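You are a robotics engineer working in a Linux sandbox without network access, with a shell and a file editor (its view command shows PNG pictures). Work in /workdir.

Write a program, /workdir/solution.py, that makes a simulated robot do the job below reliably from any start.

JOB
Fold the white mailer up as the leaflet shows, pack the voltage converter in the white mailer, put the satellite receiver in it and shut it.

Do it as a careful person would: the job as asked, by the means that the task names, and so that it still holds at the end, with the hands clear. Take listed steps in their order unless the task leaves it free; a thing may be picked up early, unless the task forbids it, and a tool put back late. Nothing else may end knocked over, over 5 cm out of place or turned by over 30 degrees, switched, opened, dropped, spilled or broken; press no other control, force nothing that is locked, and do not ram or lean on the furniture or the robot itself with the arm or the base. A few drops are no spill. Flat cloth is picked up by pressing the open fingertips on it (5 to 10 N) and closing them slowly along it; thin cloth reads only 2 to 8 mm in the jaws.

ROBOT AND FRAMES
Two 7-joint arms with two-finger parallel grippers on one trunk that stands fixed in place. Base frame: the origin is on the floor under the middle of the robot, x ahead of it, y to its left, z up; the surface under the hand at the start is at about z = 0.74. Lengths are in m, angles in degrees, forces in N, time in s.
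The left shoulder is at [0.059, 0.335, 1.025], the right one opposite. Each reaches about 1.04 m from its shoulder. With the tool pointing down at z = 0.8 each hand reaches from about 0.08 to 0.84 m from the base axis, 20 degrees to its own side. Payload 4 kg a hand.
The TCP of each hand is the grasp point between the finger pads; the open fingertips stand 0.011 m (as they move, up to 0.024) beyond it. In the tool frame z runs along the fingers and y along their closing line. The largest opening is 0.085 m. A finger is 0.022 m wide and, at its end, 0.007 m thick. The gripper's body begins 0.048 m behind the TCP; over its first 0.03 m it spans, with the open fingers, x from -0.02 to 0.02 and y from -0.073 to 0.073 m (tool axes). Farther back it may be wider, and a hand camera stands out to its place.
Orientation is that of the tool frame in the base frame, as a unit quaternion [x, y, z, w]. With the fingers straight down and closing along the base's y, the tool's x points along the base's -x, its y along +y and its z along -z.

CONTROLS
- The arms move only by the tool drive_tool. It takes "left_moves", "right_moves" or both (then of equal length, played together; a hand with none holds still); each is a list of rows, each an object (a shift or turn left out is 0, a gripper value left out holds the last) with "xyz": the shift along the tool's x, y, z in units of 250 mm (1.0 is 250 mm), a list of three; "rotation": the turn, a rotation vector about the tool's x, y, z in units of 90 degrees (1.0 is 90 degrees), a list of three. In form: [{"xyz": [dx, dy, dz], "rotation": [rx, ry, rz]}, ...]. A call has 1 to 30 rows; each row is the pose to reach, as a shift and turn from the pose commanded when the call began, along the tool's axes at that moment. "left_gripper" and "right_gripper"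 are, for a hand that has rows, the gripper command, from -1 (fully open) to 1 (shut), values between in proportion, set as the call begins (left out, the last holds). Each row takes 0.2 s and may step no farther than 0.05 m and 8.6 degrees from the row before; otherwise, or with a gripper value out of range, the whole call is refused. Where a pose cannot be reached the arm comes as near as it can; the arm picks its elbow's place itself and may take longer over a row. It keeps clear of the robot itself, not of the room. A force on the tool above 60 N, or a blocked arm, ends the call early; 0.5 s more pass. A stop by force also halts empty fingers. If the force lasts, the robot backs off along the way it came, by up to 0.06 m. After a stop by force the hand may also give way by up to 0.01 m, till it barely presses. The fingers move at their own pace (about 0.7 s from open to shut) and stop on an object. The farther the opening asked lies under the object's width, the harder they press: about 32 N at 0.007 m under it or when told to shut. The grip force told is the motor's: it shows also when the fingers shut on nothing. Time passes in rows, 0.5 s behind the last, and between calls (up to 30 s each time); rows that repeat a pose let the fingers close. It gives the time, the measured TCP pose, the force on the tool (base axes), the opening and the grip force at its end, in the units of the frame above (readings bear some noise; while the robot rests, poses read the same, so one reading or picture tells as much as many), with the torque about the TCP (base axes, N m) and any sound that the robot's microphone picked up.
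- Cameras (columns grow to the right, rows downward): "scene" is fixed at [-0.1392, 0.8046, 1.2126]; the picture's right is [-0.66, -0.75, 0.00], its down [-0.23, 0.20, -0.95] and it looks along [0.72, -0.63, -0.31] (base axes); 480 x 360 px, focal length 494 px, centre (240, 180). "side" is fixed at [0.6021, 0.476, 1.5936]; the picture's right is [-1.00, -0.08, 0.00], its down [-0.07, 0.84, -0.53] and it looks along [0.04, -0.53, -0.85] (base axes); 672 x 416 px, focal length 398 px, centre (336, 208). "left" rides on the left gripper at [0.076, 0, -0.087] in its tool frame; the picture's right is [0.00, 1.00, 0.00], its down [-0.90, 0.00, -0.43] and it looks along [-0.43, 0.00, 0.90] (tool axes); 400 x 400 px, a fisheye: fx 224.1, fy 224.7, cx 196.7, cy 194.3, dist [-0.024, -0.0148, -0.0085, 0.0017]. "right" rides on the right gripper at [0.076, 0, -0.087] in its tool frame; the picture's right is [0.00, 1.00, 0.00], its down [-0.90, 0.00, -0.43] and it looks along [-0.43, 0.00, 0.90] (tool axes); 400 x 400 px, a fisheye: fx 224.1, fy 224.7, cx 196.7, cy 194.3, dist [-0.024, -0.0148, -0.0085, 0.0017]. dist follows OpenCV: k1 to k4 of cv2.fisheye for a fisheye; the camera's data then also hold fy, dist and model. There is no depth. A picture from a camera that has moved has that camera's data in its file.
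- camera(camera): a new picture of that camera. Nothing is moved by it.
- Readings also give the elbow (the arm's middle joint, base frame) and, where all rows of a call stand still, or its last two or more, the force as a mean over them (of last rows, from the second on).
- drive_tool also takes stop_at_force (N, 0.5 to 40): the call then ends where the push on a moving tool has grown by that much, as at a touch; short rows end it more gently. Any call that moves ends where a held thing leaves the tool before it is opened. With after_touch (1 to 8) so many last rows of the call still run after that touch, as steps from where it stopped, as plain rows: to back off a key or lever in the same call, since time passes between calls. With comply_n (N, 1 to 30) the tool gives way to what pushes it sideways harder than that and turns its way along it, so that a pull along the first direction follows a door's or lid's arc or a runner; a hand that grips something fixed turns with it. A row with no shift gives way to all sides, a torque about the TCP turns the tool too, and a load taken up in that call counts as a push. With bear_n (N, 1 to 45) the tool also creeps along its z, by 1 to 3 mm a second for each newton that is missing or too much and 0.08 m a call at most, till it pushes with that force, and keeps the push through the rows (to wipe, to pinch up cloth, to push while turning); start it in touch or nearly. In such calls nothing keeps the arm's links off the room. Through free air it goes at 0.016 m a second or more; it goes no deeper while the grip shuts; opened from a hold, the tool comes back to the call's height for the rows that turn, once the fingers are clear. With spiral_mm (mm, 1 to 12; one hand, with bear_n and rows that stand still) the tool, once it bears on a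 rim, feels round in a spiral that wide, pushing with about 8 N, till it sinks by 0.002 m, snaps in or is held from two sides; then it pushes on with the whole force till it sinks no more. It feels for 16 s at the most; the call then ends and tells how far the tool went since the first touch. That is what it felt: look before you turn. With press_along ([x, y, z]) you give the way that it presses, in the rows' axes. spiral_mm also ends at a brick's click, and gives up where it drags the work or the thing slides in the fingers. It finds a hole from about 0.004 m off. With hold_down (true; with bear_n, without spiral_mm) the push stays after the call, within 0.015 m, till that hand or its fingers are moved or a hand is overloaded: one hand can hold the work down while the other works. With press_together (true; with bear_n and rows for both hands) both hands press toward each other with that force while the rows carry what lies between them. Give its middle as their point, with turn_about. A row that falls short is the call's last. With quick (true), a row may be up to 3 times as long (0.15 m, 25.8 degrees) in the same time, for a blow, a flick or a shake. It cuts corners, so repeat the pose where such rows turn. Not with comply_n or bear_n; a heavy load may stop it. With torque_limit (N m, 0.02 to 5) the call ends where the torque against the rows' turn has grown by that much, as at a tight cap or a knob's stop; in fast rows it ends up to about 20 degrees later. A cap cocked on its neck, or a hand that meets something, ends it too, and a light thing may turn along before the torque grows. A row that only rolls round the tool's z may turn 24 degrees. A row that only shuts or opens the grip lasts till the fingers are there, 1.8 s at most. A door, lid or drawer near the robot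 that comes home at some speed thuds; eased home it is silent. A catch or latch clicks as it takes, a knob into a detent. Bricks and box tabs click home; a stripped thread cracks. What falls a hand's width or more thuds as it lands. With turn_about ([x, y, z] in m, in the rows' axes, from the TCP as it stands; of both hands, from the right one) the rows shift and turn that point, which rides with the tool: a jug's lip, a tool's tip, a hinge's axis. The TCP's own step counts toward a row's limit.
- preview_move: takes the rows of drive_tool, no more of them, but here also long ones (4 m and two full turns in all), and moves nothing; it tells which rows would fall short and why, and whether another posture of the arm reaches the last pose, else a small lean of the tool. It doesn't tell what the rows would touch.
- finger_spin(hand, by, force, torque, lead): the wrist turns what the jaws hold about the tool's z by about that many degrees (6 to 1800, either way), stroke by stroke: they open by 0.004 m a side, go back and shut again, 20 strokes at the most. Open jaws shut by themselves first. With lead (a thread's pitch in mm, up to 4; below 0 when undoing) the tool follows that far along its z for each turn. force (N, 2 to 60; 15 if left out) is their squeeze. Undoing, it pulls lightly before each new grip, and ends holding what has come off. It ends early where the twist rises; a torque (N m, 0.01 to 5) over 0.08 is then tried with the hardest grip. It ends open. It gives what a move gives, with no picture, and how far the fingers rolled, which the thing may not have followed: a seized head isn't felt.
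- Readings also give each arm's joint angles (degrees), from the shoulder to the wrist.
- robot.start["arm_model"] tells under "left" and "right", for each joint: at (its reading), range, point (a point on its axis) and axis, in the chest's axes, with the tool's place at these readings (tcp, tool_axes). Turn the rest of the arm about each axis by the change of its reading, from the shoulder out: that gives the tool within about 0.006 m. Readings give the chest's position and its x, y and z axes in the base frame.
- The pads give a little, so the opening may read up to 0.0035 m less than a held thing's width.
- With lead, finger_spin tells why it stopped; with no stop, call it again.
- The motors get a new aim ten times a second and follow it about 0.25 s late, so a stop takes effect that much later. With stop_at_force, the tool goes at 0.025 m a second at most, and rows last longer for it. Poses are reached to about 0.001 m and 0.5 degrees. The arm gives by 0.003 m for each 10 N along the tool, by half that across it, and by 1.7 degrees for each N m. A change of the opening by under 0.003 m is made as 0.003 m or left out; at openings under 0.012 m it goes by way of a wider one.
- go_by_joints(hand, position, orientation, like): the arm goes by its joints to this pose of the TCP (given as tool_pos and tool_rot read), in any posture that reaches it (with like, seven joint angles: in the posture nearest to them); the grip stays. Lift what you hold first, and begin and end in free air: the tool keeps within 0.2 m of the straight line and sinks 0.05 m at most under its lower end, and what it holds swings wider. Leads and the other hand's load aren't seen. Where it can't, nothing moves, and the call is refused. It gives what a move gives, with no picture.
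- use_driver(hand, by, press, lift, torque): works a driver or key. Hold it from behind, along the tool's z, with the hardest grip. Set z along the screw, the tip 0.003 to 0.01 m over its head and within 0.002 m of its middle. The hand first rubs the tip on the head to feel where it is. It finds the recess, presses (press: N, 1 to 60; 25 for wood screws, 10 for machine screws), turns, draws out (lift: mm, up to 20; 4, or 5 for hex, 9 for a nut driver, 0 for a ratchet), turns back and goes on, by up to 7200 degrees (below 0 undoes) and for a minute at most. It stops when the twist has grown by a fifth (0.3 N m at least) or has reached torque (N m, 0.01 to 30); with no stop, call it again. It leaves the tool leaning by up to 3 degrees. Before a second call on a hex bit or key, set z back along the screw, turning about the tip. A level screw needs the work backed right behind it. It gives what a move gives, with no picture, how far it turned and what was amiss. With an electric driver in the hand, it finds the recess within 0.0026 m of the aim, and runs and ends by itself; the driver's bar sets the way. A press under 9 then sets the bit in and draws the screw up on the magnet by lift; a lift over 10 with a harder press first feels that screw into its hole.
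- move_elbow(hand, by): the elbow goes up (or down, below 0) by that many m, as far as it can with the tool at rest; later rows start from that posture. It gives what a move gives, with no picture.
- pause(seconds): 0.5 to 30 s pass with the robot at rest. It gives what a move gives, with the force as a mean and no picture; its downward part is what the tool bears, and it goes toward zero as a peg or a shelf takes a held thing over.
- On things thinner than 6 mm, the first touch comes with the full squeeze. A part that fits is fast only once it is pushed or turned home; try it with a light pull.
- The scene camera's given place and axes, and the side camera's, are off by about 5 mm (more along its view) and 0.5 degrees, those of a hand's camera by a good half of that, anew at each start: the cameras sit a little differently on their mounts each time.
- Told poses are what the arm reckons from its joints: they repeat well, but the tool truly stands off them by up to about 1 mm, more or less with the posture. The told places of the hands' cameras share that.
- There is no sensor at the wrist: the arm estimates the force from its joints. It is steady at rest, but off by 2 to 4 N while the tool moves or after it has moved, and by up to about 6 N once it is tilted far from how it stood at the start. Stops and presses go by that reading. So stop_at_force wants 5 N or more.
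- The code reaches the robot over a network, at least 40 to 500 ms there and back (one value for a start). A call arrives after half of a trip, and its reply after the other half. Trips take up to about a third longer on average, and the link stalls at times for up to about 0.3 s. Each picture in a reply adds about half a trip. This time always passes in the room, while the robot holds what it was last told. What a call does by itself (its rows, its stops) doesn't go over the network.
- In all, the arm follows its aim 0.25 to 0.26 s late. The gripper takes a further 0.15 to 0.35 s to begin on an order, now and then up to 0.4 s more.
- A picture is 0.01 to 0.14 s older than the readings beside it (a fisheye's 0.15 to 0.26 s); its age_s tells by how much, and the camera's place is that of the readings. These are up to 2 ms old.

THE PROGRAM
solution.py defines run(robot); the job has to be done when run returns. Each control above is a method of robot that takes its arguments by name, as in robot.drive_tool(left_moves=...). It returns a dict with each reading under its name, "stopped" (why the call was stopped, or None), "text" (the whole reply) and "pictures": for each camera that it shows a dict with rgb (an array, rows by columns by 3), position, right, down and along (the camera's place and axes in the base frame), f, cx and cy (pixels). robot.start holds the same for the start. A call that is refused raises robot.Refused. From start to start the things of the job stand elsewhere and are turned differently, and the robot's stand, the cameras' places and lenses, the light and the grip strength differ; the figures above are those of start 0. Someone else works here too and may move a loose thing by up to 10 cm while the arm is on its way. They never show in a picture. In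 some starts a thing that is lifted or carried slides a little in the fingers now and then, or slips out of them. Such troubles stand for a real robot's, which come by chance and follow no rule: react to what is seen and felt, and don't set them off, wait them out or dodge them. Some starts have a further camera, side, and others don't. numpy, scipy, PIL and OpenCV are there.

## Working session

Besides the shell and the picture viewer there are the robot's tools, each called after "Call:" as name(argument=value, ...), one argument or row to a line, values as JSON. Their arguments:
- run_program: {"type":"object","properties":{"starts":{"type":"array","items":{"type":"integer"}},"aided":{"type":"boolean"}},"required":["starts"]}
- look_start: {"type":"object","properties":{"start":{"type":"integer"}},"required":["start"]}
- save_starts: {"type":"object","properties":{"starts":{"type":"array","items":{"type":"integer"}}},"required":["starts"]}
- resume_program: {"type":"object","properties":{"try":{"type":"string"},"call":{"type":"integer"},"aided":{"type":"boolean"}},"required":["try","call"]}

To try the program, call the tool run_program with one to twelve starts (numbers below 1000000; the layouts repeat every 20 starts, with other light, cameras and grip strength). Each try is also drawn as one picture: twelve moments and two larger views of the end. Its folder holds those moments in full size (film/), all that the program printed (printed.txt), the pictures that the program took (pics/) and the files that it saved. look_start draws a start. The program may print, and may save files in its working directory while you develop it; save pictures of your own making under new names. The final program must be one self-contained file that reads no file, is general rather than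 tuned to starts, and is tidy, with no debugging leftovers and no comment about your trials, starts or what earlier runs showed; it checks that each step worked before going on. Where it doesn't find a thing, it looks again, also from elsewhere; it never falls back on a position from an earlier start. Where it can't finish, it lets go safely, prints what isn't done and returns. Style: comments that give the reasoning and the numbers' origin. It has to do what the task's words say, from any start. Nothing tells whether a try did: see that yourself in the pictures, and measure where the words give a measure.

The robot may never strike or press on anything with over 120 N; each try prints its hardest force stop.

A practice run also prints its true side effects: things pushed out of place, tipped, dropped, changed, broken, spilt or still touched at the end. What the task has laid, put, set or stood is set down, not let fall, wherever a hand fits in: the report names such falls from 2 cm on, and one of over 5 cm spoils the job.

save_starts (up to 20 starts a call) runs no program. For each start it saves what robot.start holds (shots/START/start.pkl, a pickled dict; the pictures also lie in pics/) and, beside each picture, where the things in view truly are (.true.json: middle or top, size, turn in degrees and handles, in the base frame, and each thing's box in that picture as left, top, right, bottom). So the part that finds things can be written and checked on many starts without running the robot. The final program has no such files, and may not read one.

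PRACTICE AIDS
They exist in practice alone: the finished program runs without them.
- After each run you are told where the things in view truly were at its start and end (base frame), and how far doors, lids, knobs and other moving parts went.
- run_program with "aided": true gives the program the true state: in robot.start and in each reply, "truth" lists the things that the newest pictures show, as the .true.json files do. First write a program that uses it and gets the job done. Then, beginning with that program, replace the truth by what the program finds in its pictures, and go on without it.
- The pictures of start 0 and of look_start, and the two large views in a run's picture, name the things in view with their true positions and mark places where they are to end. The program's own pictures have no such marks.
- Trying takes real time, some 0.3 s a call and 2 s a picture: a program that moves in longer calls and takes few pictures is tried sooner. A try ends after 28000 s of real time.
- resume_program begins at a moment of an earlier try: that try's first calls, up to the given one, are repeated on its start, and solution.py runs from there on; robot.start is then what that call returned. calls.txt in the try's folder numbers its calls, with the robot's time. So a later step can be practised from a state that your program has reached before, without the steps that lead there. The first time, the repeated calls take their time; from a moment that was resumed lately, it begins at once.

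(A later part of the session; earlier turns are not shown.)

```bash
cd /workdir && ls && cat lib.py && cat sk.py && cat exp.py && cat last.sh mk.sh
```

```text
exp.py
geo.py
ikm.py
last.sh
lib.py
log.txt
mk.sh
model.py
ov.py
pics
plan.py
poses.pkl
runs
shots
sk.py
solution.py
start0
t1.py
t2.py
t3.py
t4.py
t5.py
tools_common.py
v
import numpy as np, cv2, pickle
from scipy.spatial.transform import Rotation as Rot, Slerp
np.set_printoptions(precision=4,suppress=True,linewidth=200)
HANDS=('left','right')
def unit(v):
    v=np.asarray(v,float); return v/np.linalg.norm(v)
def frame(z,x):
    z=unit(z); x=np.asarray(x,float); x=unit(x-z*(x@z)); return np.stack([x,np.cross(z,x),z],1)
def rot(axis,deg):
    return Rot.from_rotvec(unit(axis)*np.radians(deg)).as_matrix()
class Arms:
    def __init__(s,robot):
        s.r=robot; s.last=robot.start; s.cmd={}; s.n=0
        for h in HANDS: s.sync(h)
    def pose(s,h):
        return np.array(s.last[h+'_tool_pos']),Rot.from_quat(s.last[h+'_tool_rot']).as_matrix()
    def sync(s,h): s.cmd[h]=s.pose(h)
    def force(s,h): return np.array(s.last[h+'_ft_force'])
    def show(s,tag=''):
        L=s.last
        print(f"[{s.n}] {tag} t={L['time_s']} stop={L['stopped']}", *[f"\n     {h[0]} p={np.array(L[h+'_tool_pos'])} err={(np.array(L[h+'_tool_pos'])-s.cmd[h][0])*1000} F={L[h+'_ft_force']} w={L[h+'_grip_width']} q={L[h+'_joint angles']}" for h in HANDS])
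        for l in L['text'].split('\n'):
            if not (l.startswith(('left_','right_','time_s','chest'))): print('     >',l)
    def path(s,paths,step=0.04,turn=8.0):
        n=max(len(p) for p in paths.values())
        cur={h:s.cmd[h] for h in paths}; out={h:[] for h in paths}
        for i in range(n):
            nxt={h:paths[h][min(i,len(paths[h])-1)] for h in paths}
            k=1
            for h in paths:
                k=max(k,int(np.ceil(np.linalg.norm(nxt[h][0]-cur[h][0])/step-1e-6)),int(np.ceil(np.degrees(Rot.from_matrix(cur[h][1].T@nxt[h][1]).magnitude())/turn-1e-6)))
            for h in paths:
                rv=Rot.from_matrix(cur[h][1].T@nxt[h][1]).as_rotvec()
                for j in range(1,k+1):
                    out[h].append((cur[h][0]+(nxt[h][0]-cur[h][0])*j/k,cur[h][1]@Rot.from_rotvec(rv*j/k).as_matrix()))
            cur=nxt
        return out
    def rows(s,h,poses):
        p0,R0=s.cmd[h]
        return [{'xyz':(R0.T@(p-p0)/0.25).tolist(),'rotation':(Rot.from_matrix(R0.T@R).as_rotvec()/(np.pi/2)).tolist()} for p,R in poses]
    def move(s,left=None,right=None,step=0.04,turn=8.0,grip=None,**kw):
        paths={h:p for h,p in (('left',left),('right',right)) if p is not None}
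        out=s.path(paths,step,turn); n=len(next(iter(out.values())))
        for a in range(0,n,30):
            args=dict(kw)
            for h in out:
                args[h+'_moves']=s.rows(h,out[h][a:a+30])
                if grip and h in grip and a==0: args[h+'_gripper']=1-2*grip[h]/0.085
            s.last=s.r.drive_tool(**args); s.n+=1
            if 'out of reach' in s.last['text'] or 'short by' in s.last['text']:
                brief(s,'SHORT'); print(s.last['left_joint angles'],s.last['right_joint angles'])
                if STRICT: raise SystemExit
            if s.last['stopped'] or 'bear_n' in kw:
                for h in (HANDS if s.last['stopped'] else out): s.sync(h)
                if s.last['stopped']:
                    print('   STOPPED:',str(s.last['stopped'])[:200]); return False
            else:
                for h in out: s.cmd[h]=out[h][a:a+30][-1]
        return True
    def cam(s,name):
        r=s.r.camera(camera=name); s.n+=1
        s.truth=r.get('truth')
        return r['pictures'][name]
TABLE=0.74
class Box:
    def __init__(s,x,y,yaw):
        s.o=np.array([x,y,TABLE]); s.R=rot([0,0,1],yaw); s.yaw=yaw
    def p(s,q): return s.o+s.R@np.asarray(q,float)
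    def inv(s,p): return s.R.T@(np.asarray(p)-s.o)
    def pose(s,q,R,tip=(0,0,0.024)):
        Rw=s.R@R
        return s.p(q)-Rw@np.asarray(tip,float),Rw
def truebox(tr):
    t={x['name']:x for x in tr}
    m=t['white mailer']; return Box(m['centre'][0],m['centre'][1],m['yaw'])
def angles(tr):
    out=[]
    for t in tr or []:
        if t['name']=='white mailer': out.insert(0,f"M{t['centre']} {t['yaw']} tilt{t['tilt']}")
        if 'now' in t and abs(t['now'])>0.5: out.append(''.join(w[0] for w in t['name'].split()[2:]).upper()+f"={t['now']}")
    return ' '.join(out)
def brief(A,tag):
    L=A.last
    print(f"[{A.n}] {tag} t={L['time_s']} {'STOP ' if L['stopped'] else ''}",*[f"{h[0]}:F={L[h+'_ft_force']} e={np.round((np.array(L[h+'_tool_pos'])-A.cmd[h][0])*1000,1).tolist()}" for h in HANDS],angles(L.get('truth')))
    for l in L['text'].split('\n'):
        if not (l.startswith(('left_','right_','time_s','chest','left joints allow','right joints allow','truth')) or 'changed by as much' in l): print('     >',l[:300])
import builtins
_log=open('log.txt','w')
def print(*a,**k):
    builtins.print(*a,file=_log,flush=True)
def ang(A,name):
    for t in A.last.get('truth') or []:
        if t['name']=='white mailer '+name: return t['now']
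def one(A,B,h,tag,tip=(0,0,0.024)):
    p,R=A.pose(h)
    print(f"[{A.n}] {tag} {'STOP ' if A.last['stopped'] else ''}tip={np.round(B.inv(p+R@np.array(tip))*1000,1).tolist()} F={np.round(B.R.T@A.force(h),1).tolist()}",angles(A.last.get('truth')))
def tip_z(w):
    L=np.hypot(0.037,0.044); return 0.011+np.sqrt(L*L-(0.037-(0.0853-w)/2)**2)-0.044
def hold(A,B,h,q,R,tip,n=35,above=0.05):
    q=np.array(q,float)
    A.move(**{h:[B.pose(q+[0,0,above],R,tip),B.pose(q+[0,0,0.003],R,tip)]},grip=None)
    A.move(**{h:[A.cmd[h]]*8},bear_n=n,hold_down=True,press_along=(A.cmd[h][1].T@[0,0,-1]).tolist())
def sind(a): return np.sin(np.radians(a))
def cosd(a): return np.cos(np.radians(a))
def roll(A,**turns):
    n=int(np.ceil(max(abs(t) for t in turns.values())/23))
    args={h+'_moves':[{'rotation':[0,0,t*k/n/90]} for k in range(1,n+1)] for h,t in turns.items()}
    A.last=A.r.drive_tool(**args); A.n+=1
    for h,t in turns.items(): A.cmd[h]=(A.cmd[h][0],A.cmd[h][1]@rot([0,0,1],t))

class Arm:
    def __init__(s,start,h):
        m=start['arm_model'][h]; s.at=np.array(m['at']); s.rng=np.array(m['range']); s.pt=np.array(m['point'])+start['chest position']
        s.ax=np.array([unit(a) for a in m['axis']]); s.tcp=np.array(m['tcp'])+start['chest position']; s.R=Rot.from_matrix(np.array(m['tool_axes']).T).as_matrix()
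    def fk(s,q):
        R=np.eye(3); t=np.zeros(3); pts=[]; axs=[]
        for i in range(7):
            pts.append(R@s.pt[i]+t); axs.append(R@s.ax[i])
            Q=Rot.from_rotvec(s.ax[i]*np.radians(q[i]-s.at[i])).as_matrix()
            t=R@(s.pt[i]-Q@s.pt[i])+t; R=R@Q
        return R@s.tcp+t,R@s.R,np.array(pts),np.array(axs)
    def posture(s,p,R):
        q=np.array([0,35,-25,90,15,65,0.]); nom=q.copy()
        for k in range(25):
            p0,R0,pts,axs=s.fk(q)
            z=np.cross(R0[:,2],R[:,2]); J=np.r_[np.cross(axs,p0-pts).T,0.3*(np.eye(3)-np.outer(R0[:,2],R0[:,2]))@axs.T][:,:6]
            Ji=J.T@np.linalg.inv(J@J.T+1e-4*np.eye(6))
            g=np.zeros(6); g[2]=np.radians(nom[2]-q[2])
            dq=Ji@np.r_[p-p0,0.3*z]+(np.eye(6)-Ji@J)@g*(k<20)
            q[:6]+=np.degrees(dq)*min(1,0.4/max(np.abs(dq).max(),1e-9))
        p0,R0,pts,axs=s.fk(q)
        q[6]=np.degrees(Rot.from_matrix(R@R0.T).as_rotvec()@axs[6])
        if q[6]<-168: q[6]+=360
        return q
def goto(A,h,pose):
    q=Arm(MODEL,h).posture(*pose)
    A.last=A.r.go_by_joints(hand=h,position=pose[0].tolist(),orientation=Rot.from_matrix(pose[1]).as_quat().tolist(),like=np.clip(q,-172,172).tolist()); A.n+=1
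    A.sync(h); print('goto',h,np.round(q).tolist(),A.last[h+'_joint angles'],A.last['time_s'],np.round((A.cmd[h][0]-pose[0])*1000,1))
def bearing(h,R):
    # where the camera points once the tool is stood upright: 0 toward the robot, 90 inward, 180 away
    ax=np.cross(R[:,2],[0,0,-1]); n=np.linalg.norm(ax)
    x=Rot.from_rotvec(ax/max(n,1e-9)*np.arctan2(n,-R[2,2])).apply(R[:,0])
    return (np.degrees(np.arctan2(x[1]*SIDE[h],-x[0]))+60)%360-60
def swing_twist(A,h,pose):
    p0,R0=A.cmd[h]; p1,R1=pose
    ax=np.cross(R0[:,2],R1[:,2]); n=np.linalg.norm(ax)
    sw=ax/max(n,1e-9)*np.arctan2(n,R0[:,2]@R1[:,2])
    D=(Rot.from_rotvec(sw).as_matrix()@R0).T@R1; tw=np.degrees(np.arctan2(D[1,0],D[0,0]))
    want=(bearing(h,R1)-bearing(h,R0))*SIDE[h]
    tw+=360*np.round((want-tw)/360)
    return sw,tw
def travel(A,grip=None,**goal):
    st={h:swing_twist(A,h,g) for h,g in goal.items()}
    n=int(np.ceil(max(max(np.linalg.norm(goal[h][0]-A.cmd[h][0])/0.045,np.hypot(np.degrees(np.linalg.norm(sw)),tw)/16) for h,(sw,tw) in st.items())+1e-6))
    paths={h:[(A.cmd[h][0]+(goal[h][0]-A.cmd[h][0])*k/n,Rot.from_rotvec(sw*k/n).as_matrix()@A.cmd[h][1]@rot([0,0,1],tw*k/n)) for k in range(1,n+1)] for h,(sw,tw) in st.items()}
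    A.move(**paths,step=0.14,turn=25,quick=True,grip=grip)
    print('travel',{h:round(t) for h,(s,t) in st.items()},A.last['time_s'],[np.round(A.last[h+'_joint angles']).tolist() for h in goal])
def normal(A):
    for h in HANDS:
        q=A.last[h+'_joint angles']
        if q[2]>10 or q[1]<0:
            goto(A,h,(np.array([0.45,0.25 if h=='left' else -0.25,1.0]),frame([0,0,-1],[-1,-0.6*(-SIDE[h]),0])))
def tipat(A,B,h,tip):
    p,R=A.pose(h); return B.inv(p+R@np.array(tip))

MODEL={'arm_model': {'left': {'at': [17.15, 22.92, -21.98, 79.61, 8.55, 78.93, 140.8], 'range': [[-175.0, 175.0], [-126.0, 126.0], [-175.0, 175.0], [2.0, 145.0], [-175.0, 175.0], [-117.0, 117.0], [-175.0, 175.0]], 'point': [[0.06, 0.33, -0.1284], [0.0616, 0.3351, 0.0], [0.1418, 0.3171, 0.1938], [0.2162, 0.2879, 0.3885], [0.371, 0.1536, 0.35], [0.4516, 0.0878, 0.33], [0.4518, 0.0874, 0.1625]], 'axis': [[0.0, 0.0, -1.0], [0.2949, 0.9555, 0.0], [0.3721, -0.1149, 0.921], [0.6029, 0.7844, -0.1458], [0.7613, -0.6203, -0.1891], [0.6317, 0.7752, 0.0003], [0.0024, -0.0016, -1.0]], 'slides': [False, False, False, False, False, False, False], 'tcp': [0.4522, 0.0871, 0.0205], 'tool_axes': [[-1.0, -0.0004, -0.0024], [-0.0004, 1.0, -0.0016], [0.0024, -0.0016, -1.0]]}, 'right': {'at': [-35.29, 23.34, -58.02, 92.8, 20.33, 75.22, 154.11], 'range': [[-175.0, 175.0], [-126.0, 126.0], [-175.0, 175.0], [2.0, 145.0], [-175.0, 175.0], [-117.0, 117.0], [-175.0, 175.0]], 'point': [[0.06, -0.33, -0.1284], [0.0569, -0.3344, 0.0], [0.1213, -0.3878, 0.1932], [0.1872, -0.4303, 0.3885], [0.3665, -0.3367, 0.3376], [0.4586, -0.2919, 0.3106], [0.4586, -0.2916, 0.1432]], 'axis': [[0.0, 0.0, 1.0], [0.5778, 0.8162, 0.0], [-0.3234, 0.2289, -0.9181], [-0.3296, 0.8823, 0.3361], [-0.8701, -0.422, 0.2545], [-0.4364, 0.8998, 0.0001], [-0.0005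, -0.0003, 1.0]], 'slides': [False, False, False, False, False, False, False], 'tcp': [0.4586, -0.2916, 0.0011], 'tool_axes': [[-1.0, 0.0003, -0.0005], [0.0003, 1.0, 0.0003], [0.0005, 0.0003, -1.0]]}}, 'chest position': [0, 0, 1.025]}

SIDE={'left':-1,'right':1}
def tool(cam,out=0,fwd=0,yaw=0):
    roll={'front':0,'in':90}.get(cam,cam)
    return rot([0,0,1],yaw)@rot([1,0,0],fwd)@rot([0,1,0],out)@rot([0,0,1],-roll)@frame([0,0,-1],[0,-1,0])
def mp(B,h,q,R,tip):
    s=SIDE[h]; M=np.diag([s,1,1]); N=np.diag([1,s,1])
    return B.pose(M@np.asarray(q,float),M@R@N,N@np.asarray(tip,float))
def rep(A,B,h,tag,tip=(0,0,0.024)):
    o='left' if h=='right' else 'right'
    one(A,B,h,f"{tag} t={A.last['time_s']:.0f} oF={A.force(o)[2]:.0f} el={A.last['right_elbow'][1]:.2f}",(tip[0],tip[1]*SIDE[h],tip[2]))
def press(A,h,n):
    A.move(**{h:[A.cmd[h]]*8},bear_n=n,hold_down=True,press_along=(A.cmd[h][1].T@[0,0,-1]).tolist())
def rise(A,h,dz):
    p,R=A.cmd[h]; A.move(**{h:[(p+[0,0,dz],R)]},step=0.03); A.sync(h)

STRICT=True
REF={'front wall':(0,-0.054),'back wall':(0,0.054)}
for _n,_s in (('right',1),('left',-1)):
    REF[_n+' outer wall']=(_s*0.0934,0)
FLAT={'front wall':(0,-0.0843),'back wall':(0,0.0845),'lid':(0,0.167),'tuck flap':(0,0.2467)}
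for _n,_s in (('right',1),('left',-1)):
    FLAT.update({_n+' outer wall':(_s*0.1238,0),_n+' wall top':(_s*0.1576,0),_n+' inner wall':(_s*0.191,0)})
def finebox(tr):
    a=[];b=[]
    for t in tr:
        n=t['name'][13:]
        if t['name']=='white mailer': a.append((0,0)); b.append(t['centre'][:2]); y0=t['yaw']
        if n in REF: a.append(REF[n]); b.append(t['pivot'][:2])
        if n in FLAT and abs(t['centre'][2]-0.7415)<0.0015: a.append(FLAT[n]); b.append(t['centre'][:2])
    a=np.array(a); b=np.array(b); A_=a-a.mean(0); B_=b-b.mean(0)
    y=np.degrees(np.arctan2((A_[:,0]*B_[:,1]-A_[:,1]*B_[:,0]).sum(),(A_*B_).sum()))
    if len(a)<4: y=y0
    o=b.mean(0)-rot([0,0,1],y)[:2,:2]@a.mean(0)
    return Box(o[0],o[1],y)
def drift(A,B):
    N=finebox(A.last['truth']); return f"drift={np.round(B.inv(N.o)[:2]*1000,1).tolist()},{N.yaw-B.yaw:.2f}"
def hold_floor(A,B,h,u,v,out=35,fwd=0,n=45,over=0.03):
    R=tool('front',out,fwd); tip=(0,-0.0075,0.024)
    A.move(**{h:[mp(B,h,[u,v,over],R,tip),mp(B,h,[u,v,0.005],R,tip)]})
    press(A,h,n)
def where(A,B,h,tip):
    s=SIDE[h]; return tipat(A,B,h,(tip[0],s*tip[1],tip[2]))*[s,1,1]
def hook(A,B,h,E,n,R,tip,L,top,push=0.0045,m=None):
    # E edge point, n its outward normal, m the outward normal of the hinge L behind it
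    E=np.array(E,float); n=np.array(n,float); m=n if m is None else np.array(m,float); Z=np.array([0,0,1.])
    go=lambda P,**k:A.move(**{h:[mp(B,h,q,R,tip) for q in P]},**k)
    for k in range(3):
        z=-0.0012*Z
        go([E+0.007*n+0.02*Z,E+0.007*n+0.008*Z,E+0.006*n+0.003*Z,E+0.006*n+z,E+0.006*n+z]+[E-x*n+z for x in list(np.arange(-0.004,push,0.002))+[push]]+[E-push*n])
        d=-push
        for j in range(3):
            lag=(where(A,B,h,tip)-E)@n-d
            if abs(lag-push)<0.001: break
            d-=push-lag; go([E+d*n+z,E+d*n])
        rep(A,B,h,f'push lag={lag*1000:.1f} d={d*1000:.1f}',tip)
        E=E+(d+lag)*n; E0=E-push*n; r=L-push*0.7
        def arc(b): return E0-m*r*(1-cosd(b))+Z*r*sind(b)
        hs=list(np.arange(0.001,0.012,0.001))+list(np.arange(0.012,0.03,0.002))+list(np.arange(0.03,r*sind(top),0.004))
        go([arc(np.degrees(np.arcsin(x/r))) for x in hs]+[arc(top)])
        lag=(where(A,B,h,tip)-arc(top))@m
        rep(A,B,h,f'rise lag={lag*1000:.1f}',tip)
        go([arc(top*0.75),arc(top*0.5),arc(top*0.3),arc(top*0.3)+0.013*n],step=0.015)
        if lag>0.0013: return E
    raise SystemExit
def front_wall(A,B,h,top=140):
    u=0.03; L=0.0605; w=.085
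    R=tool('in',fwd=3); tip=(0.0,-w/2,tip_z(w))
    e=hook(A,B,h,[u,-0.1145,0],[0,-1,0],R,tip,L,32,0.007)[1]; hv=e+L
    go=lambda P,**k:A.move(**{h:P},**k)
    def T(v,z): return mp(B,h,[u,v,z],R,tip)
    d=0.012
    def fw(a): return T(hv-(L-0.0035)*cosd(a),L*sind(a)-d) if a<90 else T(hv+0.001-(L-d)*cosd(a)-0.0015*sind(a),0.0025+(L-d)*sind(a)-0.0015*cosd(a))
    go([T(e-0.008,0.004)]+[fw(a) for a in list(range(14,top,6))+[top]],step=0.01); rep(A,B,h,'fold',tip)
    go([fw(a) for a in range(top,60,-12)]+[T(e+0.02,0.05),T(e+0.02,0.09)],step=0.02); rep(A,B,h,'free',tip)
def back_wall(A,B,h,top,a0=None):
    w=0.085; k=19; tip=(0,w/2,tip_z(w)); R=tool('in',fwd=-3); r=0.150; d=0.014
    go=lambda P,**k:A.move(**{h:P},**k)
    def at(b,r,d=0.0,u=0.114): return mp(B,h,[u,0.054+r*cosd(b),r*sind(b)-d],R,tip)
    def fw(a): return at(a,r-0.0005,d) if a<90 else at(a,r-d)
    if a0 is None:
        R1=tool('in',fwd=-3,yaw=-k)
        go([mp(B,h,[0.11,0.21,0.1],R1,tip)])
        hook(A,B,h,[0.108,0.2045,0],[sind(k),cosd(k),0],R1,tip,0.1505,42,0.0045,[0,1,0])
        go([at(8,r+0.01,d)]); a0=8
    else:
        go([at(a0-12,r,d-0.06),at(a0-12,r,d)],step=0.02); a0-=8
    go([fw(a) for a in list(range(a0,top,5))+[top]],step=0.015); rep(A,B,h,f'fold {top}',tip)
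    lo=top*0.5-12
    go([fw(a) for a in np.arange(top,lo,-8)]+[at(lo,r,d),at(lo,r,d-0.06)],step=0.025); rep(A,B,h,'free',tip)
def ear(A,B,h,t,th,top=165):
    O=np.array([0.09,t*0.054,0.0015]); r=np.array([0,t*cosd(th),sind(th)]); nrm=np.array([0,-t*sind(th),cosd(th)]); u=np.array([1.,0,0])
    def at(e,a0=None,r0=None,off=0):
        if t>0: R=tool('front',np.interp(e,[20,130],[30,15]),th-90+np.interp(e,[10,60,130,165],[30,18,18,23]))
        else: R=tool('front',0,max(0,75-th))
        if a0 is None: a0=np.interp(e,[0,60],[0.04,0.036]); r0=np.interp(e,[0,60],[0.028,0.024])
        a=cosd(e)*u+sind(e)*nrm; n=-sind(e)*u+cosd(e)*nrm
        return mp(B,h,O+a0*a+r0*r-n*(0.0015+0.011*abs(R[:,0]@n)+0.0076*abs(R[:,1]@n)+off),R,(0,0,0.024))
    def up(P,dz): return (P[0]+[0,0,dz],P[1])
    go=lambda P,**k:A.move(**{h:P},**k)
    first=at(0,0.062,0.054,-0.03 if t>0 else 0.012)
    travel(A,**{h:up(first,0.03)},grip={h:0})
    go([first,at(0,0.062,0.054,0.008),at(0,off=0.008)],step=0.015); rep(A,B,h,'behind')
    go([at(e) for e in range(0,91,10)]); rep(A,B,h,'90')
    go([at(e) for e in list(range(100,top,10))+[top]]); rep(A,B,h,'top')
    go([at(e) for e in range(top-10,65,-12)]+[at(65),up(at(60),0.06)],step=0.02); rep(A,B,h,'free')

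def right_up(A,B,h,n=30):
    R=tool('in'); u=0.091
    go=lambda P,**k:A.move(**{h:P},**k)
    w=0.075
    def T(z,w): return mp(B,h,[u,0,z],R,(0,0,tip_z(w)))
    travel(A,**{h:T(0.09,w)},grip={h:w})
    go([T(0.07,w),T(0.062,w),T(0.059,w)],step=0.01); rep(A,B,h,'touch',(0,0,tip_z(w)))
    for w,z in ((0.06,0.058),(0.045,0.056),(0.03,0.052),(0.016,0.045)):
        go([T(z,w)]*2,grip={h:w}); rep(A,B,h,f'w={A.last[h+"_grip_width"]}',(0,0,tip_z(w)))
    press(A,h,n); rep(A,B,h,'held',(0,0,tip_z(w)))
def run(robot):
    A=Arms(robot); B=finebox(robot.start['truth']); normal(A)
    travel(A,right=mp(B,'right',[0.03,-0.12,0.08],tool('in',fwd=3),(0,-0.0425,0.011)),left=mp(B,'left',[0.04,0.03,0.08],tool('front',35),(0,0,0.024)),grip={'left':0})
    hold_floor(A,B,'left',0.025,0.03)
    front_wall(A,B,'right')
    rise(A,'left',0.03)
    hold_floor(A,B,'left',0.02,-0.025)
    back_wall(A,B,'right',100)
    rise(A,'left',0.03)
    hold_floor(A,B,'left',0.19,-0.01,out=20)
    back_wall(A,B,'right',146,48)
    print(drift(A,B))
    ear(A,B,'right',1,66); ear(A,B,'right',-1,68)
    print(drift(A,B))
    right_up(A,B,'right')
    print(drift(A,B))
    A.cam('scene')
d=$(ls -d /workdir/runs/* | tail -${1:-1} | head -1); echo $d; cat $d/log.txt | cut -c1-${2:-220}; tail -5 $d/printed.txt | cut -c1-300
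cat lib.py sk.py exp.py > solution.py; python -c "import ast;ast.parse(open('solution.py').read())"
```

```bash
cd /workdir && cat model.py && cat plan.py && cat t4.py && cat tools_common.py && ls runs 2>/dev/null | tail -5; ls -d */ | head -50
```

```text
import numpy as np
from scipy.spatial.transform import Rotation as Rot
def rotm(axis,deg): return Rot.from_rotvec(np.asarray(axis,float)/np.linalg.norm(axis)*np.radians(deg)).as_matrix()
def box(c,h,R=np.eye(3)): return (np.array(c,float),np.array(h,float),R)
def link(a,b,hx,ht):
    # a,b (y,z) end points
    a=np.array(a); b=np.array(b); d=b-a; L=np.linalg.norm(d); d=d/L
    R=np.array([[1,0,0],[0,d[1],d[0]],[0,-d[0],d[1]]])
    m=(a+b)/2
    return box([0,m[0],m[1]],[hx,ht,L/2+ht*0.7],R)
def r2(v,a):
    c,s=np.cos(a),np.sin(a); return np.array([c*v[0]-s*v[1],s*v[0]+c*v[1]])
def grip_angle(w):
    # spring link (0.037,0.044) turns inward
    L=np.hypot(0.037,0.044); a0=np.arctan2(0.044,0.037)
    return np.arccos((0.037-(0.0853-w)/2)/L)-a0
def tip_z(w):
    return 0.011+r2([0.037,0.044],grip_angle(w))[1]-0.044
def hand_boxes(w):
    Z=0.1384; a=grip_angle(w); out={}
    for s,nm in ((1,'+'),(-1,'-')):
        f=lambda p:(s*p[0],p[1]-Z)
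        p0=np.array([0.0132,0.0609]); p1=p0+r2([0.037,0.044],a)
        d0=np.array([0.0306,0.0549]); d1=d0+r2([0.0315,-0.0041],a)
        c1=p1+np.array([0.018,-0.0065])
        t=tip_z(w)
        out['pad'+nm]=box([0,s*(w/2+0.0038),t-0.01875],[0.011,0.0038,0.01875])
        out['back'+nm]=link(f(p1+[0.001,0.004]),f(p1+[0.0,0.028]),0.0075,0.0055)
        out['fol'+nm]=link(f(p1),f(c1),0.0135,0.006)
        out['spring'+nm]=link(f(p0),f(p1),0.0195,0.006)
        out['coup'+nm]=link(f(c1),f(d1),0.0115,0.0065)
        out['drv'+nm]=link(f(d0),f(d1),0.009,0.006)
    out['base']=box([0,0,-0.085],[0.03,0.042,0.022])
    out['base2']=box([0,0,-0.125],[0.0375,0.0375,0.022])
    out['wrist']=box([0,0,-0.215],[0.042,0.042,0.07])
    out['cam']=box([0.083,0,-0.102],[0.017,0.017,0.018],rotm([0,1,0],-25.5))
    out['bracket']=box([0.055,0,-0.122],[0.028,0.01,0.005],rotm([0,1,0],-25.5))
    out['mount']=box([-0.047,0,-0.125],[0.012,0.02,0.02])
    out['vision']=box([0.055,0,-0.165],[0.022,0.047,0.014])
    return out
def corners(b):
    c,h,R=b
    return np.array([c+R@(h*np.array([i,j,k])) for i in (-1,1) for j in (-1,1) for k in (-1,1)])
EDGES=[(i,j) for i in range(8) for j in range(i+1,8) if bin(i^j).count('1')==1]
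# offline geometry: panel model, clearances, drawing, IK
import numpy as np, cv2, pickle
from scipy.spatial.transform import Rotation as Rot
import model
from model import rotm, box, corners, EDGES, tip_z
def hand_boxes(w):
    b=model.hand_boxes(w)
    b['wrist']=box([0,0,-0.225],[0.04,0.04,0.08])
    b['cam']=box([0.083,0,-0.100],[0.014,0.015,0.015],rotm([0,1,0],-25.5))
    b['mount']=box([-0.045,0,-0.115],[0.015,0.02,0.02])
    b['vision']=box([0.05,0,-0.16],[0.022,0.047,0.014])
    return b
H=0.0015
def mirror(poly): return [(-a,b) for a,b in poly]
P={}  # name: parent,pivot,axis,poly
P['floor']=(None,None,None,[(-.093,-.054),(.093,-.054),(.093,.054),(-.093,.054)])
P['F']=('floor',(0,-.054),(-1,0,0),[(-.09,-.054),(.09,-.054),(.09,-.1145),(-.09,-.1145)])
P['B']=('floor',(0,.054),(1,0,0),[(-.09,.054),(.09,.054),(.09,.115),(-.09,.115)])
P['L']=('B',(0,.115),(1,0,0),[(-.082,.115),(.082,.115),(.082,.2195),(-.082,.2195)])
P['T']=('L',(0,.2195),(1,0,0),[(-.077,.2195),(.077,.2195),(.077,.255),(.071,.268),(.058,.274),(-.058,.274),(-.071,.268),(-.077,.255)])
for s,n in ((1,'r'),(-1,'l')):
    m=(lambda p:p) if s>0 else mirror; ax=(0,-s,0)
    P[n+'O']=('floor',(s*.0934,0),ax,m([(.0934,-.054),(.1543,-.054),(.1543,.054),(.0934,.054)]))
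    P[n+'T']=(n+'O',(s*.1543,0),ax,m([(.1543,-.052),(.161,-.052),(.161,.052),(.1543,.052)]))
    P[n+'I']=(n+'T',(s*.161,0),ax,m([(.161,-.051),(.219,-.048),(.219,.048),(.161,.051)]))
    for t,e in ((-1,'F'),(1,'B')):
        P[n+e]=(e,(s*.09,0),ax,m([(.09,t*.057),(.139,t*.057),(.139,t*.097),(.115,t*.112),(.09,t*.112)]))
    P[n+'W']=('L',(s*.082,0),ax,m([(.082,.117),(.095,.120),(.11,.130),(.123,.144),(.134,.160),(.134,.194),(.082,.212)]))
def samples(poly,d=0.004):
    poly=np.array(poly); pts=[]
    for a,b in zip(poly,np.roll(poly,-1,0)):
        n=max(1,int(np.linalg.norm(b-a)/0.002)); pts+=[a+(b-a)*k/n for k in range(n)]
    lo,hi=poly.min(0),poly.max(0); c=(poly*1e5).astype(np.int32)
    pts+=[(x,y) for x in np.arange(lo[0],hi[0],d) for y in np.arange(lo[1],hi[1],d) if cv2.pointPolygonTest(c,(x*1e5,y*1e5),False)>0]
    pts=np.array(pts); return np.c_[pts,np.full(len(pts),H)]
S={n:samples(p[3]) for n,p in P.items()}
def tf(n,ang):
    par,piv,ax,_=P[n]
    if par is None: return np.eye(3),np.zeros(3)
    R0,t0=tf(par,ang); R=rotm(ax,ang.get(n,0)); c=np.array([*piv,H])
    return R0@R,R0@(c-R@c)+t0
def panel_pts(ang):
    out={}
    for n in P:
        R,t=tf(n,ang); out[n]=S[n]@R.T+t
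    return out
def sdf(b,pts):
    c,h,R=b; q=np.abs((pts-c)@R)-h
_hp={}
def hand_pts(w):
    k=round(w,4)
    if k not in _hp:
        out={}
        for n,(c,h,R) in hand_boxes(w).items():
            g=[np.linspace(-x,x,max(2,int(2*x/0.006)+1)) for x in h]
            G=np.stack(np.meshgrid(*g),-1).reshape(-1,3); G=G[(np.abs(np.abs(G)-h)<1e-9).any(1)]
            if n in('wrist','base2'):
                r=np.hypot(G[:,0],G[:,1]); G[:,:2]*=np.minimum(1,h[0]/np.maximum(r,1e-9))[:,None]
            out[n]=G@R.T+c
        _hp[k]=out
    return _hp[k]
def hsdf(n,b,q):
    if n in('wrist','base2'):
        c,h,R=b; d=np.c_[np.hypot(q[:,0],q[:,1])-h[0],np.abs(q[:,2]-c[2])-h[2]]
        return np.linalg.norm(np.maximum(d,0),axis=1)+np.minimum(d.max(1),0)
    return sdf(b,q)
def clear_panels(pose,w,ang,lim=0.012):
    p,R=pose; out=[]; B=hand_boxes(w)
    for pn,pts in panel_pts(ang).items():
        q=(pts-p)@R
        ds={n:hsdf(n,b,q).min()-H for n,b in B.items()}
        pads=min((d,n) for n,d in ds.items() if n.startswith('pad')); rest=min((d,n) for n,d in ds.items() if not n.startswith('pad'))
        for d,n in (pads,rest):
            if d<lim: out.append(f'{pn}:{n}={d*1000:.1f}')
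    z=min(((v@R.T+p)[:,2].min(),n) for n,v in hand_pts(w).items() if not n.startswith(('pad','back')))
    if z[0]<lim: out.append(f'table:{z[1]}={z[0]*1000:.1f}')
    return ' '.join(out)
def clear_hands(a,wa,b,wb):
    best=(9,'','')
    Bb=hand_boxes(wb)
    for n,pts in hand_pts(wa).items():
        q=(pts@a[1].T+a[0]-b[0])@b[1]
        for m,bx in Bb.items():
            d=hsdf(m,bx,q).min()
            if d<best[0]: best=(d,n,m)
    return f'{best[0]*1000:.0f}({best[1]},{best[2]})'
def draw(hands,ang,views=((0,0),(90,0),(0,90)),S_=1100,size=(520,440),centre=(0,0.02,0.12)):
    ims=[]
    for az,el in views:
        V=rotm([1,0,0],el)@rotm([0,0,1],-az); im=np.full((size[1],size[0],3),255,np.uint8)
        def px(X):
            Y=(np.asarray(X)-centre)@V.T; return np.c_[size[0]/2+Y[:,0]*S_,size[1]/2-Y[:,2]*S_].round().astype(np.int32)
        for n in P:
            R,t=tf(n,ang); X=np.c_[np.array(P[n][3]),np.full(len(P[n][3]),H)]@R.T+t
            cv2.polylines(im,[px(X)],True,(0,0,0),1,cv2.LINE_AA)
        for ((p,R),w),col in zip(hands,((200,0,0),(0,0,220))):
            for b in hand_boxes(w).values():
                uv=px(corners(b)@R.T+p)
                for i,j in EDGES: cv2.line(im,tuple(uv[i]),tuple(uv[j]),col,1,cv2.LINE_AA)
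        ims.append(im)
    return np.hstack(ims)
def unit(v):
    v=np.asarray(v,float); return v/np.linalg.norm(v)
def frame(z,x):
    z=unit(z); x=np.asarray(x,float); x=unit(x-z*(x@z)); return np.stack([x,np.cross(z,x),z],1)
rot=rotm
def pose(q,R,tip): return np.asarray(q,float)-R@np.asarray(tip,float),R
# ---- arm
class Arm:
    def __init__(s,start,h):
        m=start['arm_model'][h]; s.at=np.array(m['at']); s.rng=np.array(m['range']); s.pt=np.array(m['point'])+start['chest position']
        s.ax=np.array([unit(a) for a in m['axis']]); s.tcp=np.array(m['tcp'])+start['chest position']; s.R=Rot.from_matrix(np.array(m['tool_axes']).T).as_matrix()
    def fk(s,q):
        R=np.eye(3); t=np.zeros(3); pts=[]; axs=[]
        for i in range(7):
            pts.append(R@s.pt[i]+t); axs.append(R@s.ax[i])
            Q=Rot.from_rotvec(s.ax[i]*np.radians(q[i]-s.at[i])).as_matrix()
            t=R@(s.pt[i]-Q@s.pt[i])+t; R=R@Q
        return R@s.tcp+t,R@s.R,np.array(pts),np.array(axs)
    def ik(s,p,R,q,it=30):
        q=np.array(q,float); mid=s.rng.mean(1); half=(s.rng[:,1]-s.rng[:,0])/2
        for k in range(it):
            p0,R0,pts,axs=s.fk(q)
            e=np.r_[p-p0,0.3*Rot.from_matrix(R@R0.T).as_rotvec()]
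            J=np.r_[np.cross(axs,p0-pts).T,0.3*axs.T]
            Ji=J.T@np.linalg.inv(J@J.T+1e-5*np.eye(6))
            g=-0.06*((q-mid)/half)**7
            dq=Ji@e+(np.eye(7)-Ji@J)@g*(k<it-4)
            q=np.clip(q+np.degrees(dq)*min(1,0.3/max(np.abs(dq).max(),1e-9)),s.rng[:,0]+1,s.rng[:,1]-1)
        p0,R0,pts,_=s.fk(q)
        return q,np.linalg.norm(p-p0)+0.3*Rot.from_matrix(R@R0.T).magnitude(),pts
from plan import *
import itertools,sys
sind=lambda a:np.sin(np.radians(a)); cosd=lambda a:np.cos(np.radians(a))
def tool(out=0,fwd=0,roll=0):
    return rot([1,0,0],fwd)@rot([0,1,0],out)@rot([0,0,1],-roll)@frame([0,0,-1],[0,-1,0])
def ear(t,th,e,R,a0=0.036,r0=0.02):
    O=np.array([0.09,t*0.054,0.0015]); r=np.array([0,t*cosd(th),sind(th)]); nrm=np.array([0,-t*sind(th),cosd(th)]); u=np.array([1.,0,0])
    a=cosd(e)*u+sind(e)*nrm; n=-sind(e)*u+cosd(e)*nrm
    return pose(O+a0*a+r0*r-n*(0.0015+0.011*abs(R[:,0]@n)+0.0076*abs(R[:,1]@n)),R,(0,0,0.024))
HB=hand_boxes(0)
def clr(ps,pts,skip):
    p,R=ps; best=(9,'')
    for pn,P_ in pts.items():
        q=(P_-p)@R
        if np.linalg.norm(q,axis=1).min()>0.3: continue
        for n,b in HB.items():
            if pn==skip and n.startswith(('pad','back')): continue
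            d=hsdf(n,b,q).min()-H
            if d<best[0]: best=(d,pn+':'+n)
    return best
if __name__=='__main__':
  for t,thB,thF in ((1,62,66),(1,91,91)):
    for e in (0,30,60,90,125,165):
        ang={'B':thB,'F':thF,'L':2,'rB':e}; pts={k:v for k,v in panel_pts(ang).items() if k[0]!='l'}
        print(thB,'e',e)
        for roll in (0,40,80):
            row=[]
            for out in (25,35,45):
                res=[(clr(ear(t,thB,e,tool(out,f,roll)),pts,'rB'),f) for f in (-20,-10,0,10,20)]
                (d,w),f=max(res); row.append(f'{d*1000:5.1f} f{f:3d} {w:12s}')
            print('   roll',roll,*row)
import pickle, json, glob, numpy as np, cv2
def load(s):
    return pickle.load(open(f'/workdir/shots/{s}/start.pkl','rb'))
def truth(s):
    d={}
    for f in glob.glob(f'/workdir/shots/{s}/pics/*.true.json'):
        for t in json.load(open(f))['things']:
            d[t['name']]=t
    return d
def save(name,rgb):
    cv2.imwrite('/workdir/v/'+name, cv2.cvtColor(rgb,cv2.COLOR_RGB2BGR))
def project(p,P):
    d=P-np.asarray(p['position'])
    x=d@np.asarray(p['right']); y=d@np.asarray(p['down']); z=d@np.asarray(p['along'])
    if p.get('model')=='fisheye':
        r=np.hypot(x,y); th=np.arctan2(r,z); k=p['dist']
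        td=th*(1+k[0]*th**2+k[1]*th**4+k[2]*th**6+k[3]*th**8)
        s=td/np.maximum(r,1e-9)
        return np.stack([p['cx']+p['f']*x*s,p['cy']+p['fy']*y*s],-1)
    return np.stack([p['cx']+p['f']*x/z,p['cy']+p['f']*y/z],-1)
def ray(p,u,v):
    if p.get('model')=='fisheye':
        x=(u-p['cx'])/p['f']; y=(v-p['cy'])/p['fy']; td=np.hypot(x,y); th=td; k=p['dist']
        for _ in range(20):
            th=td/(1+k[0]*th**2+k[1]*th**4+k[2]*th**6+k[3]*th**8)
        s=np.sin(th)/max(td,1e-9); d=np.array([x*s,y*s,np.cos(th)])
    else:
        d=np.array([(u-p['cx'])/p['f'],(v-p['cy'])/p['f'],1])
    return d[0]*np.asarray(p['right'])+d[1]*np.asarray(p['down'])+d[2]*np.asarray(p['along'])
def onplane(p,u,v,z=0.74):
    d=ray(p,u,v); o=np.asarray(p['position']); return o+d*(z-o[2])/d[2]
def loadpic(path):
    p=json.load(open(path+'.json')); p['rgb']=cv2.cvtColor(cv2.imread(path+'.png'),cv2.COLOR_BGR2RGB); return p
026_start4
027_start4
028_start4
029_start4
030_start4
pics/
runs/
shots/
start0/
v/
```

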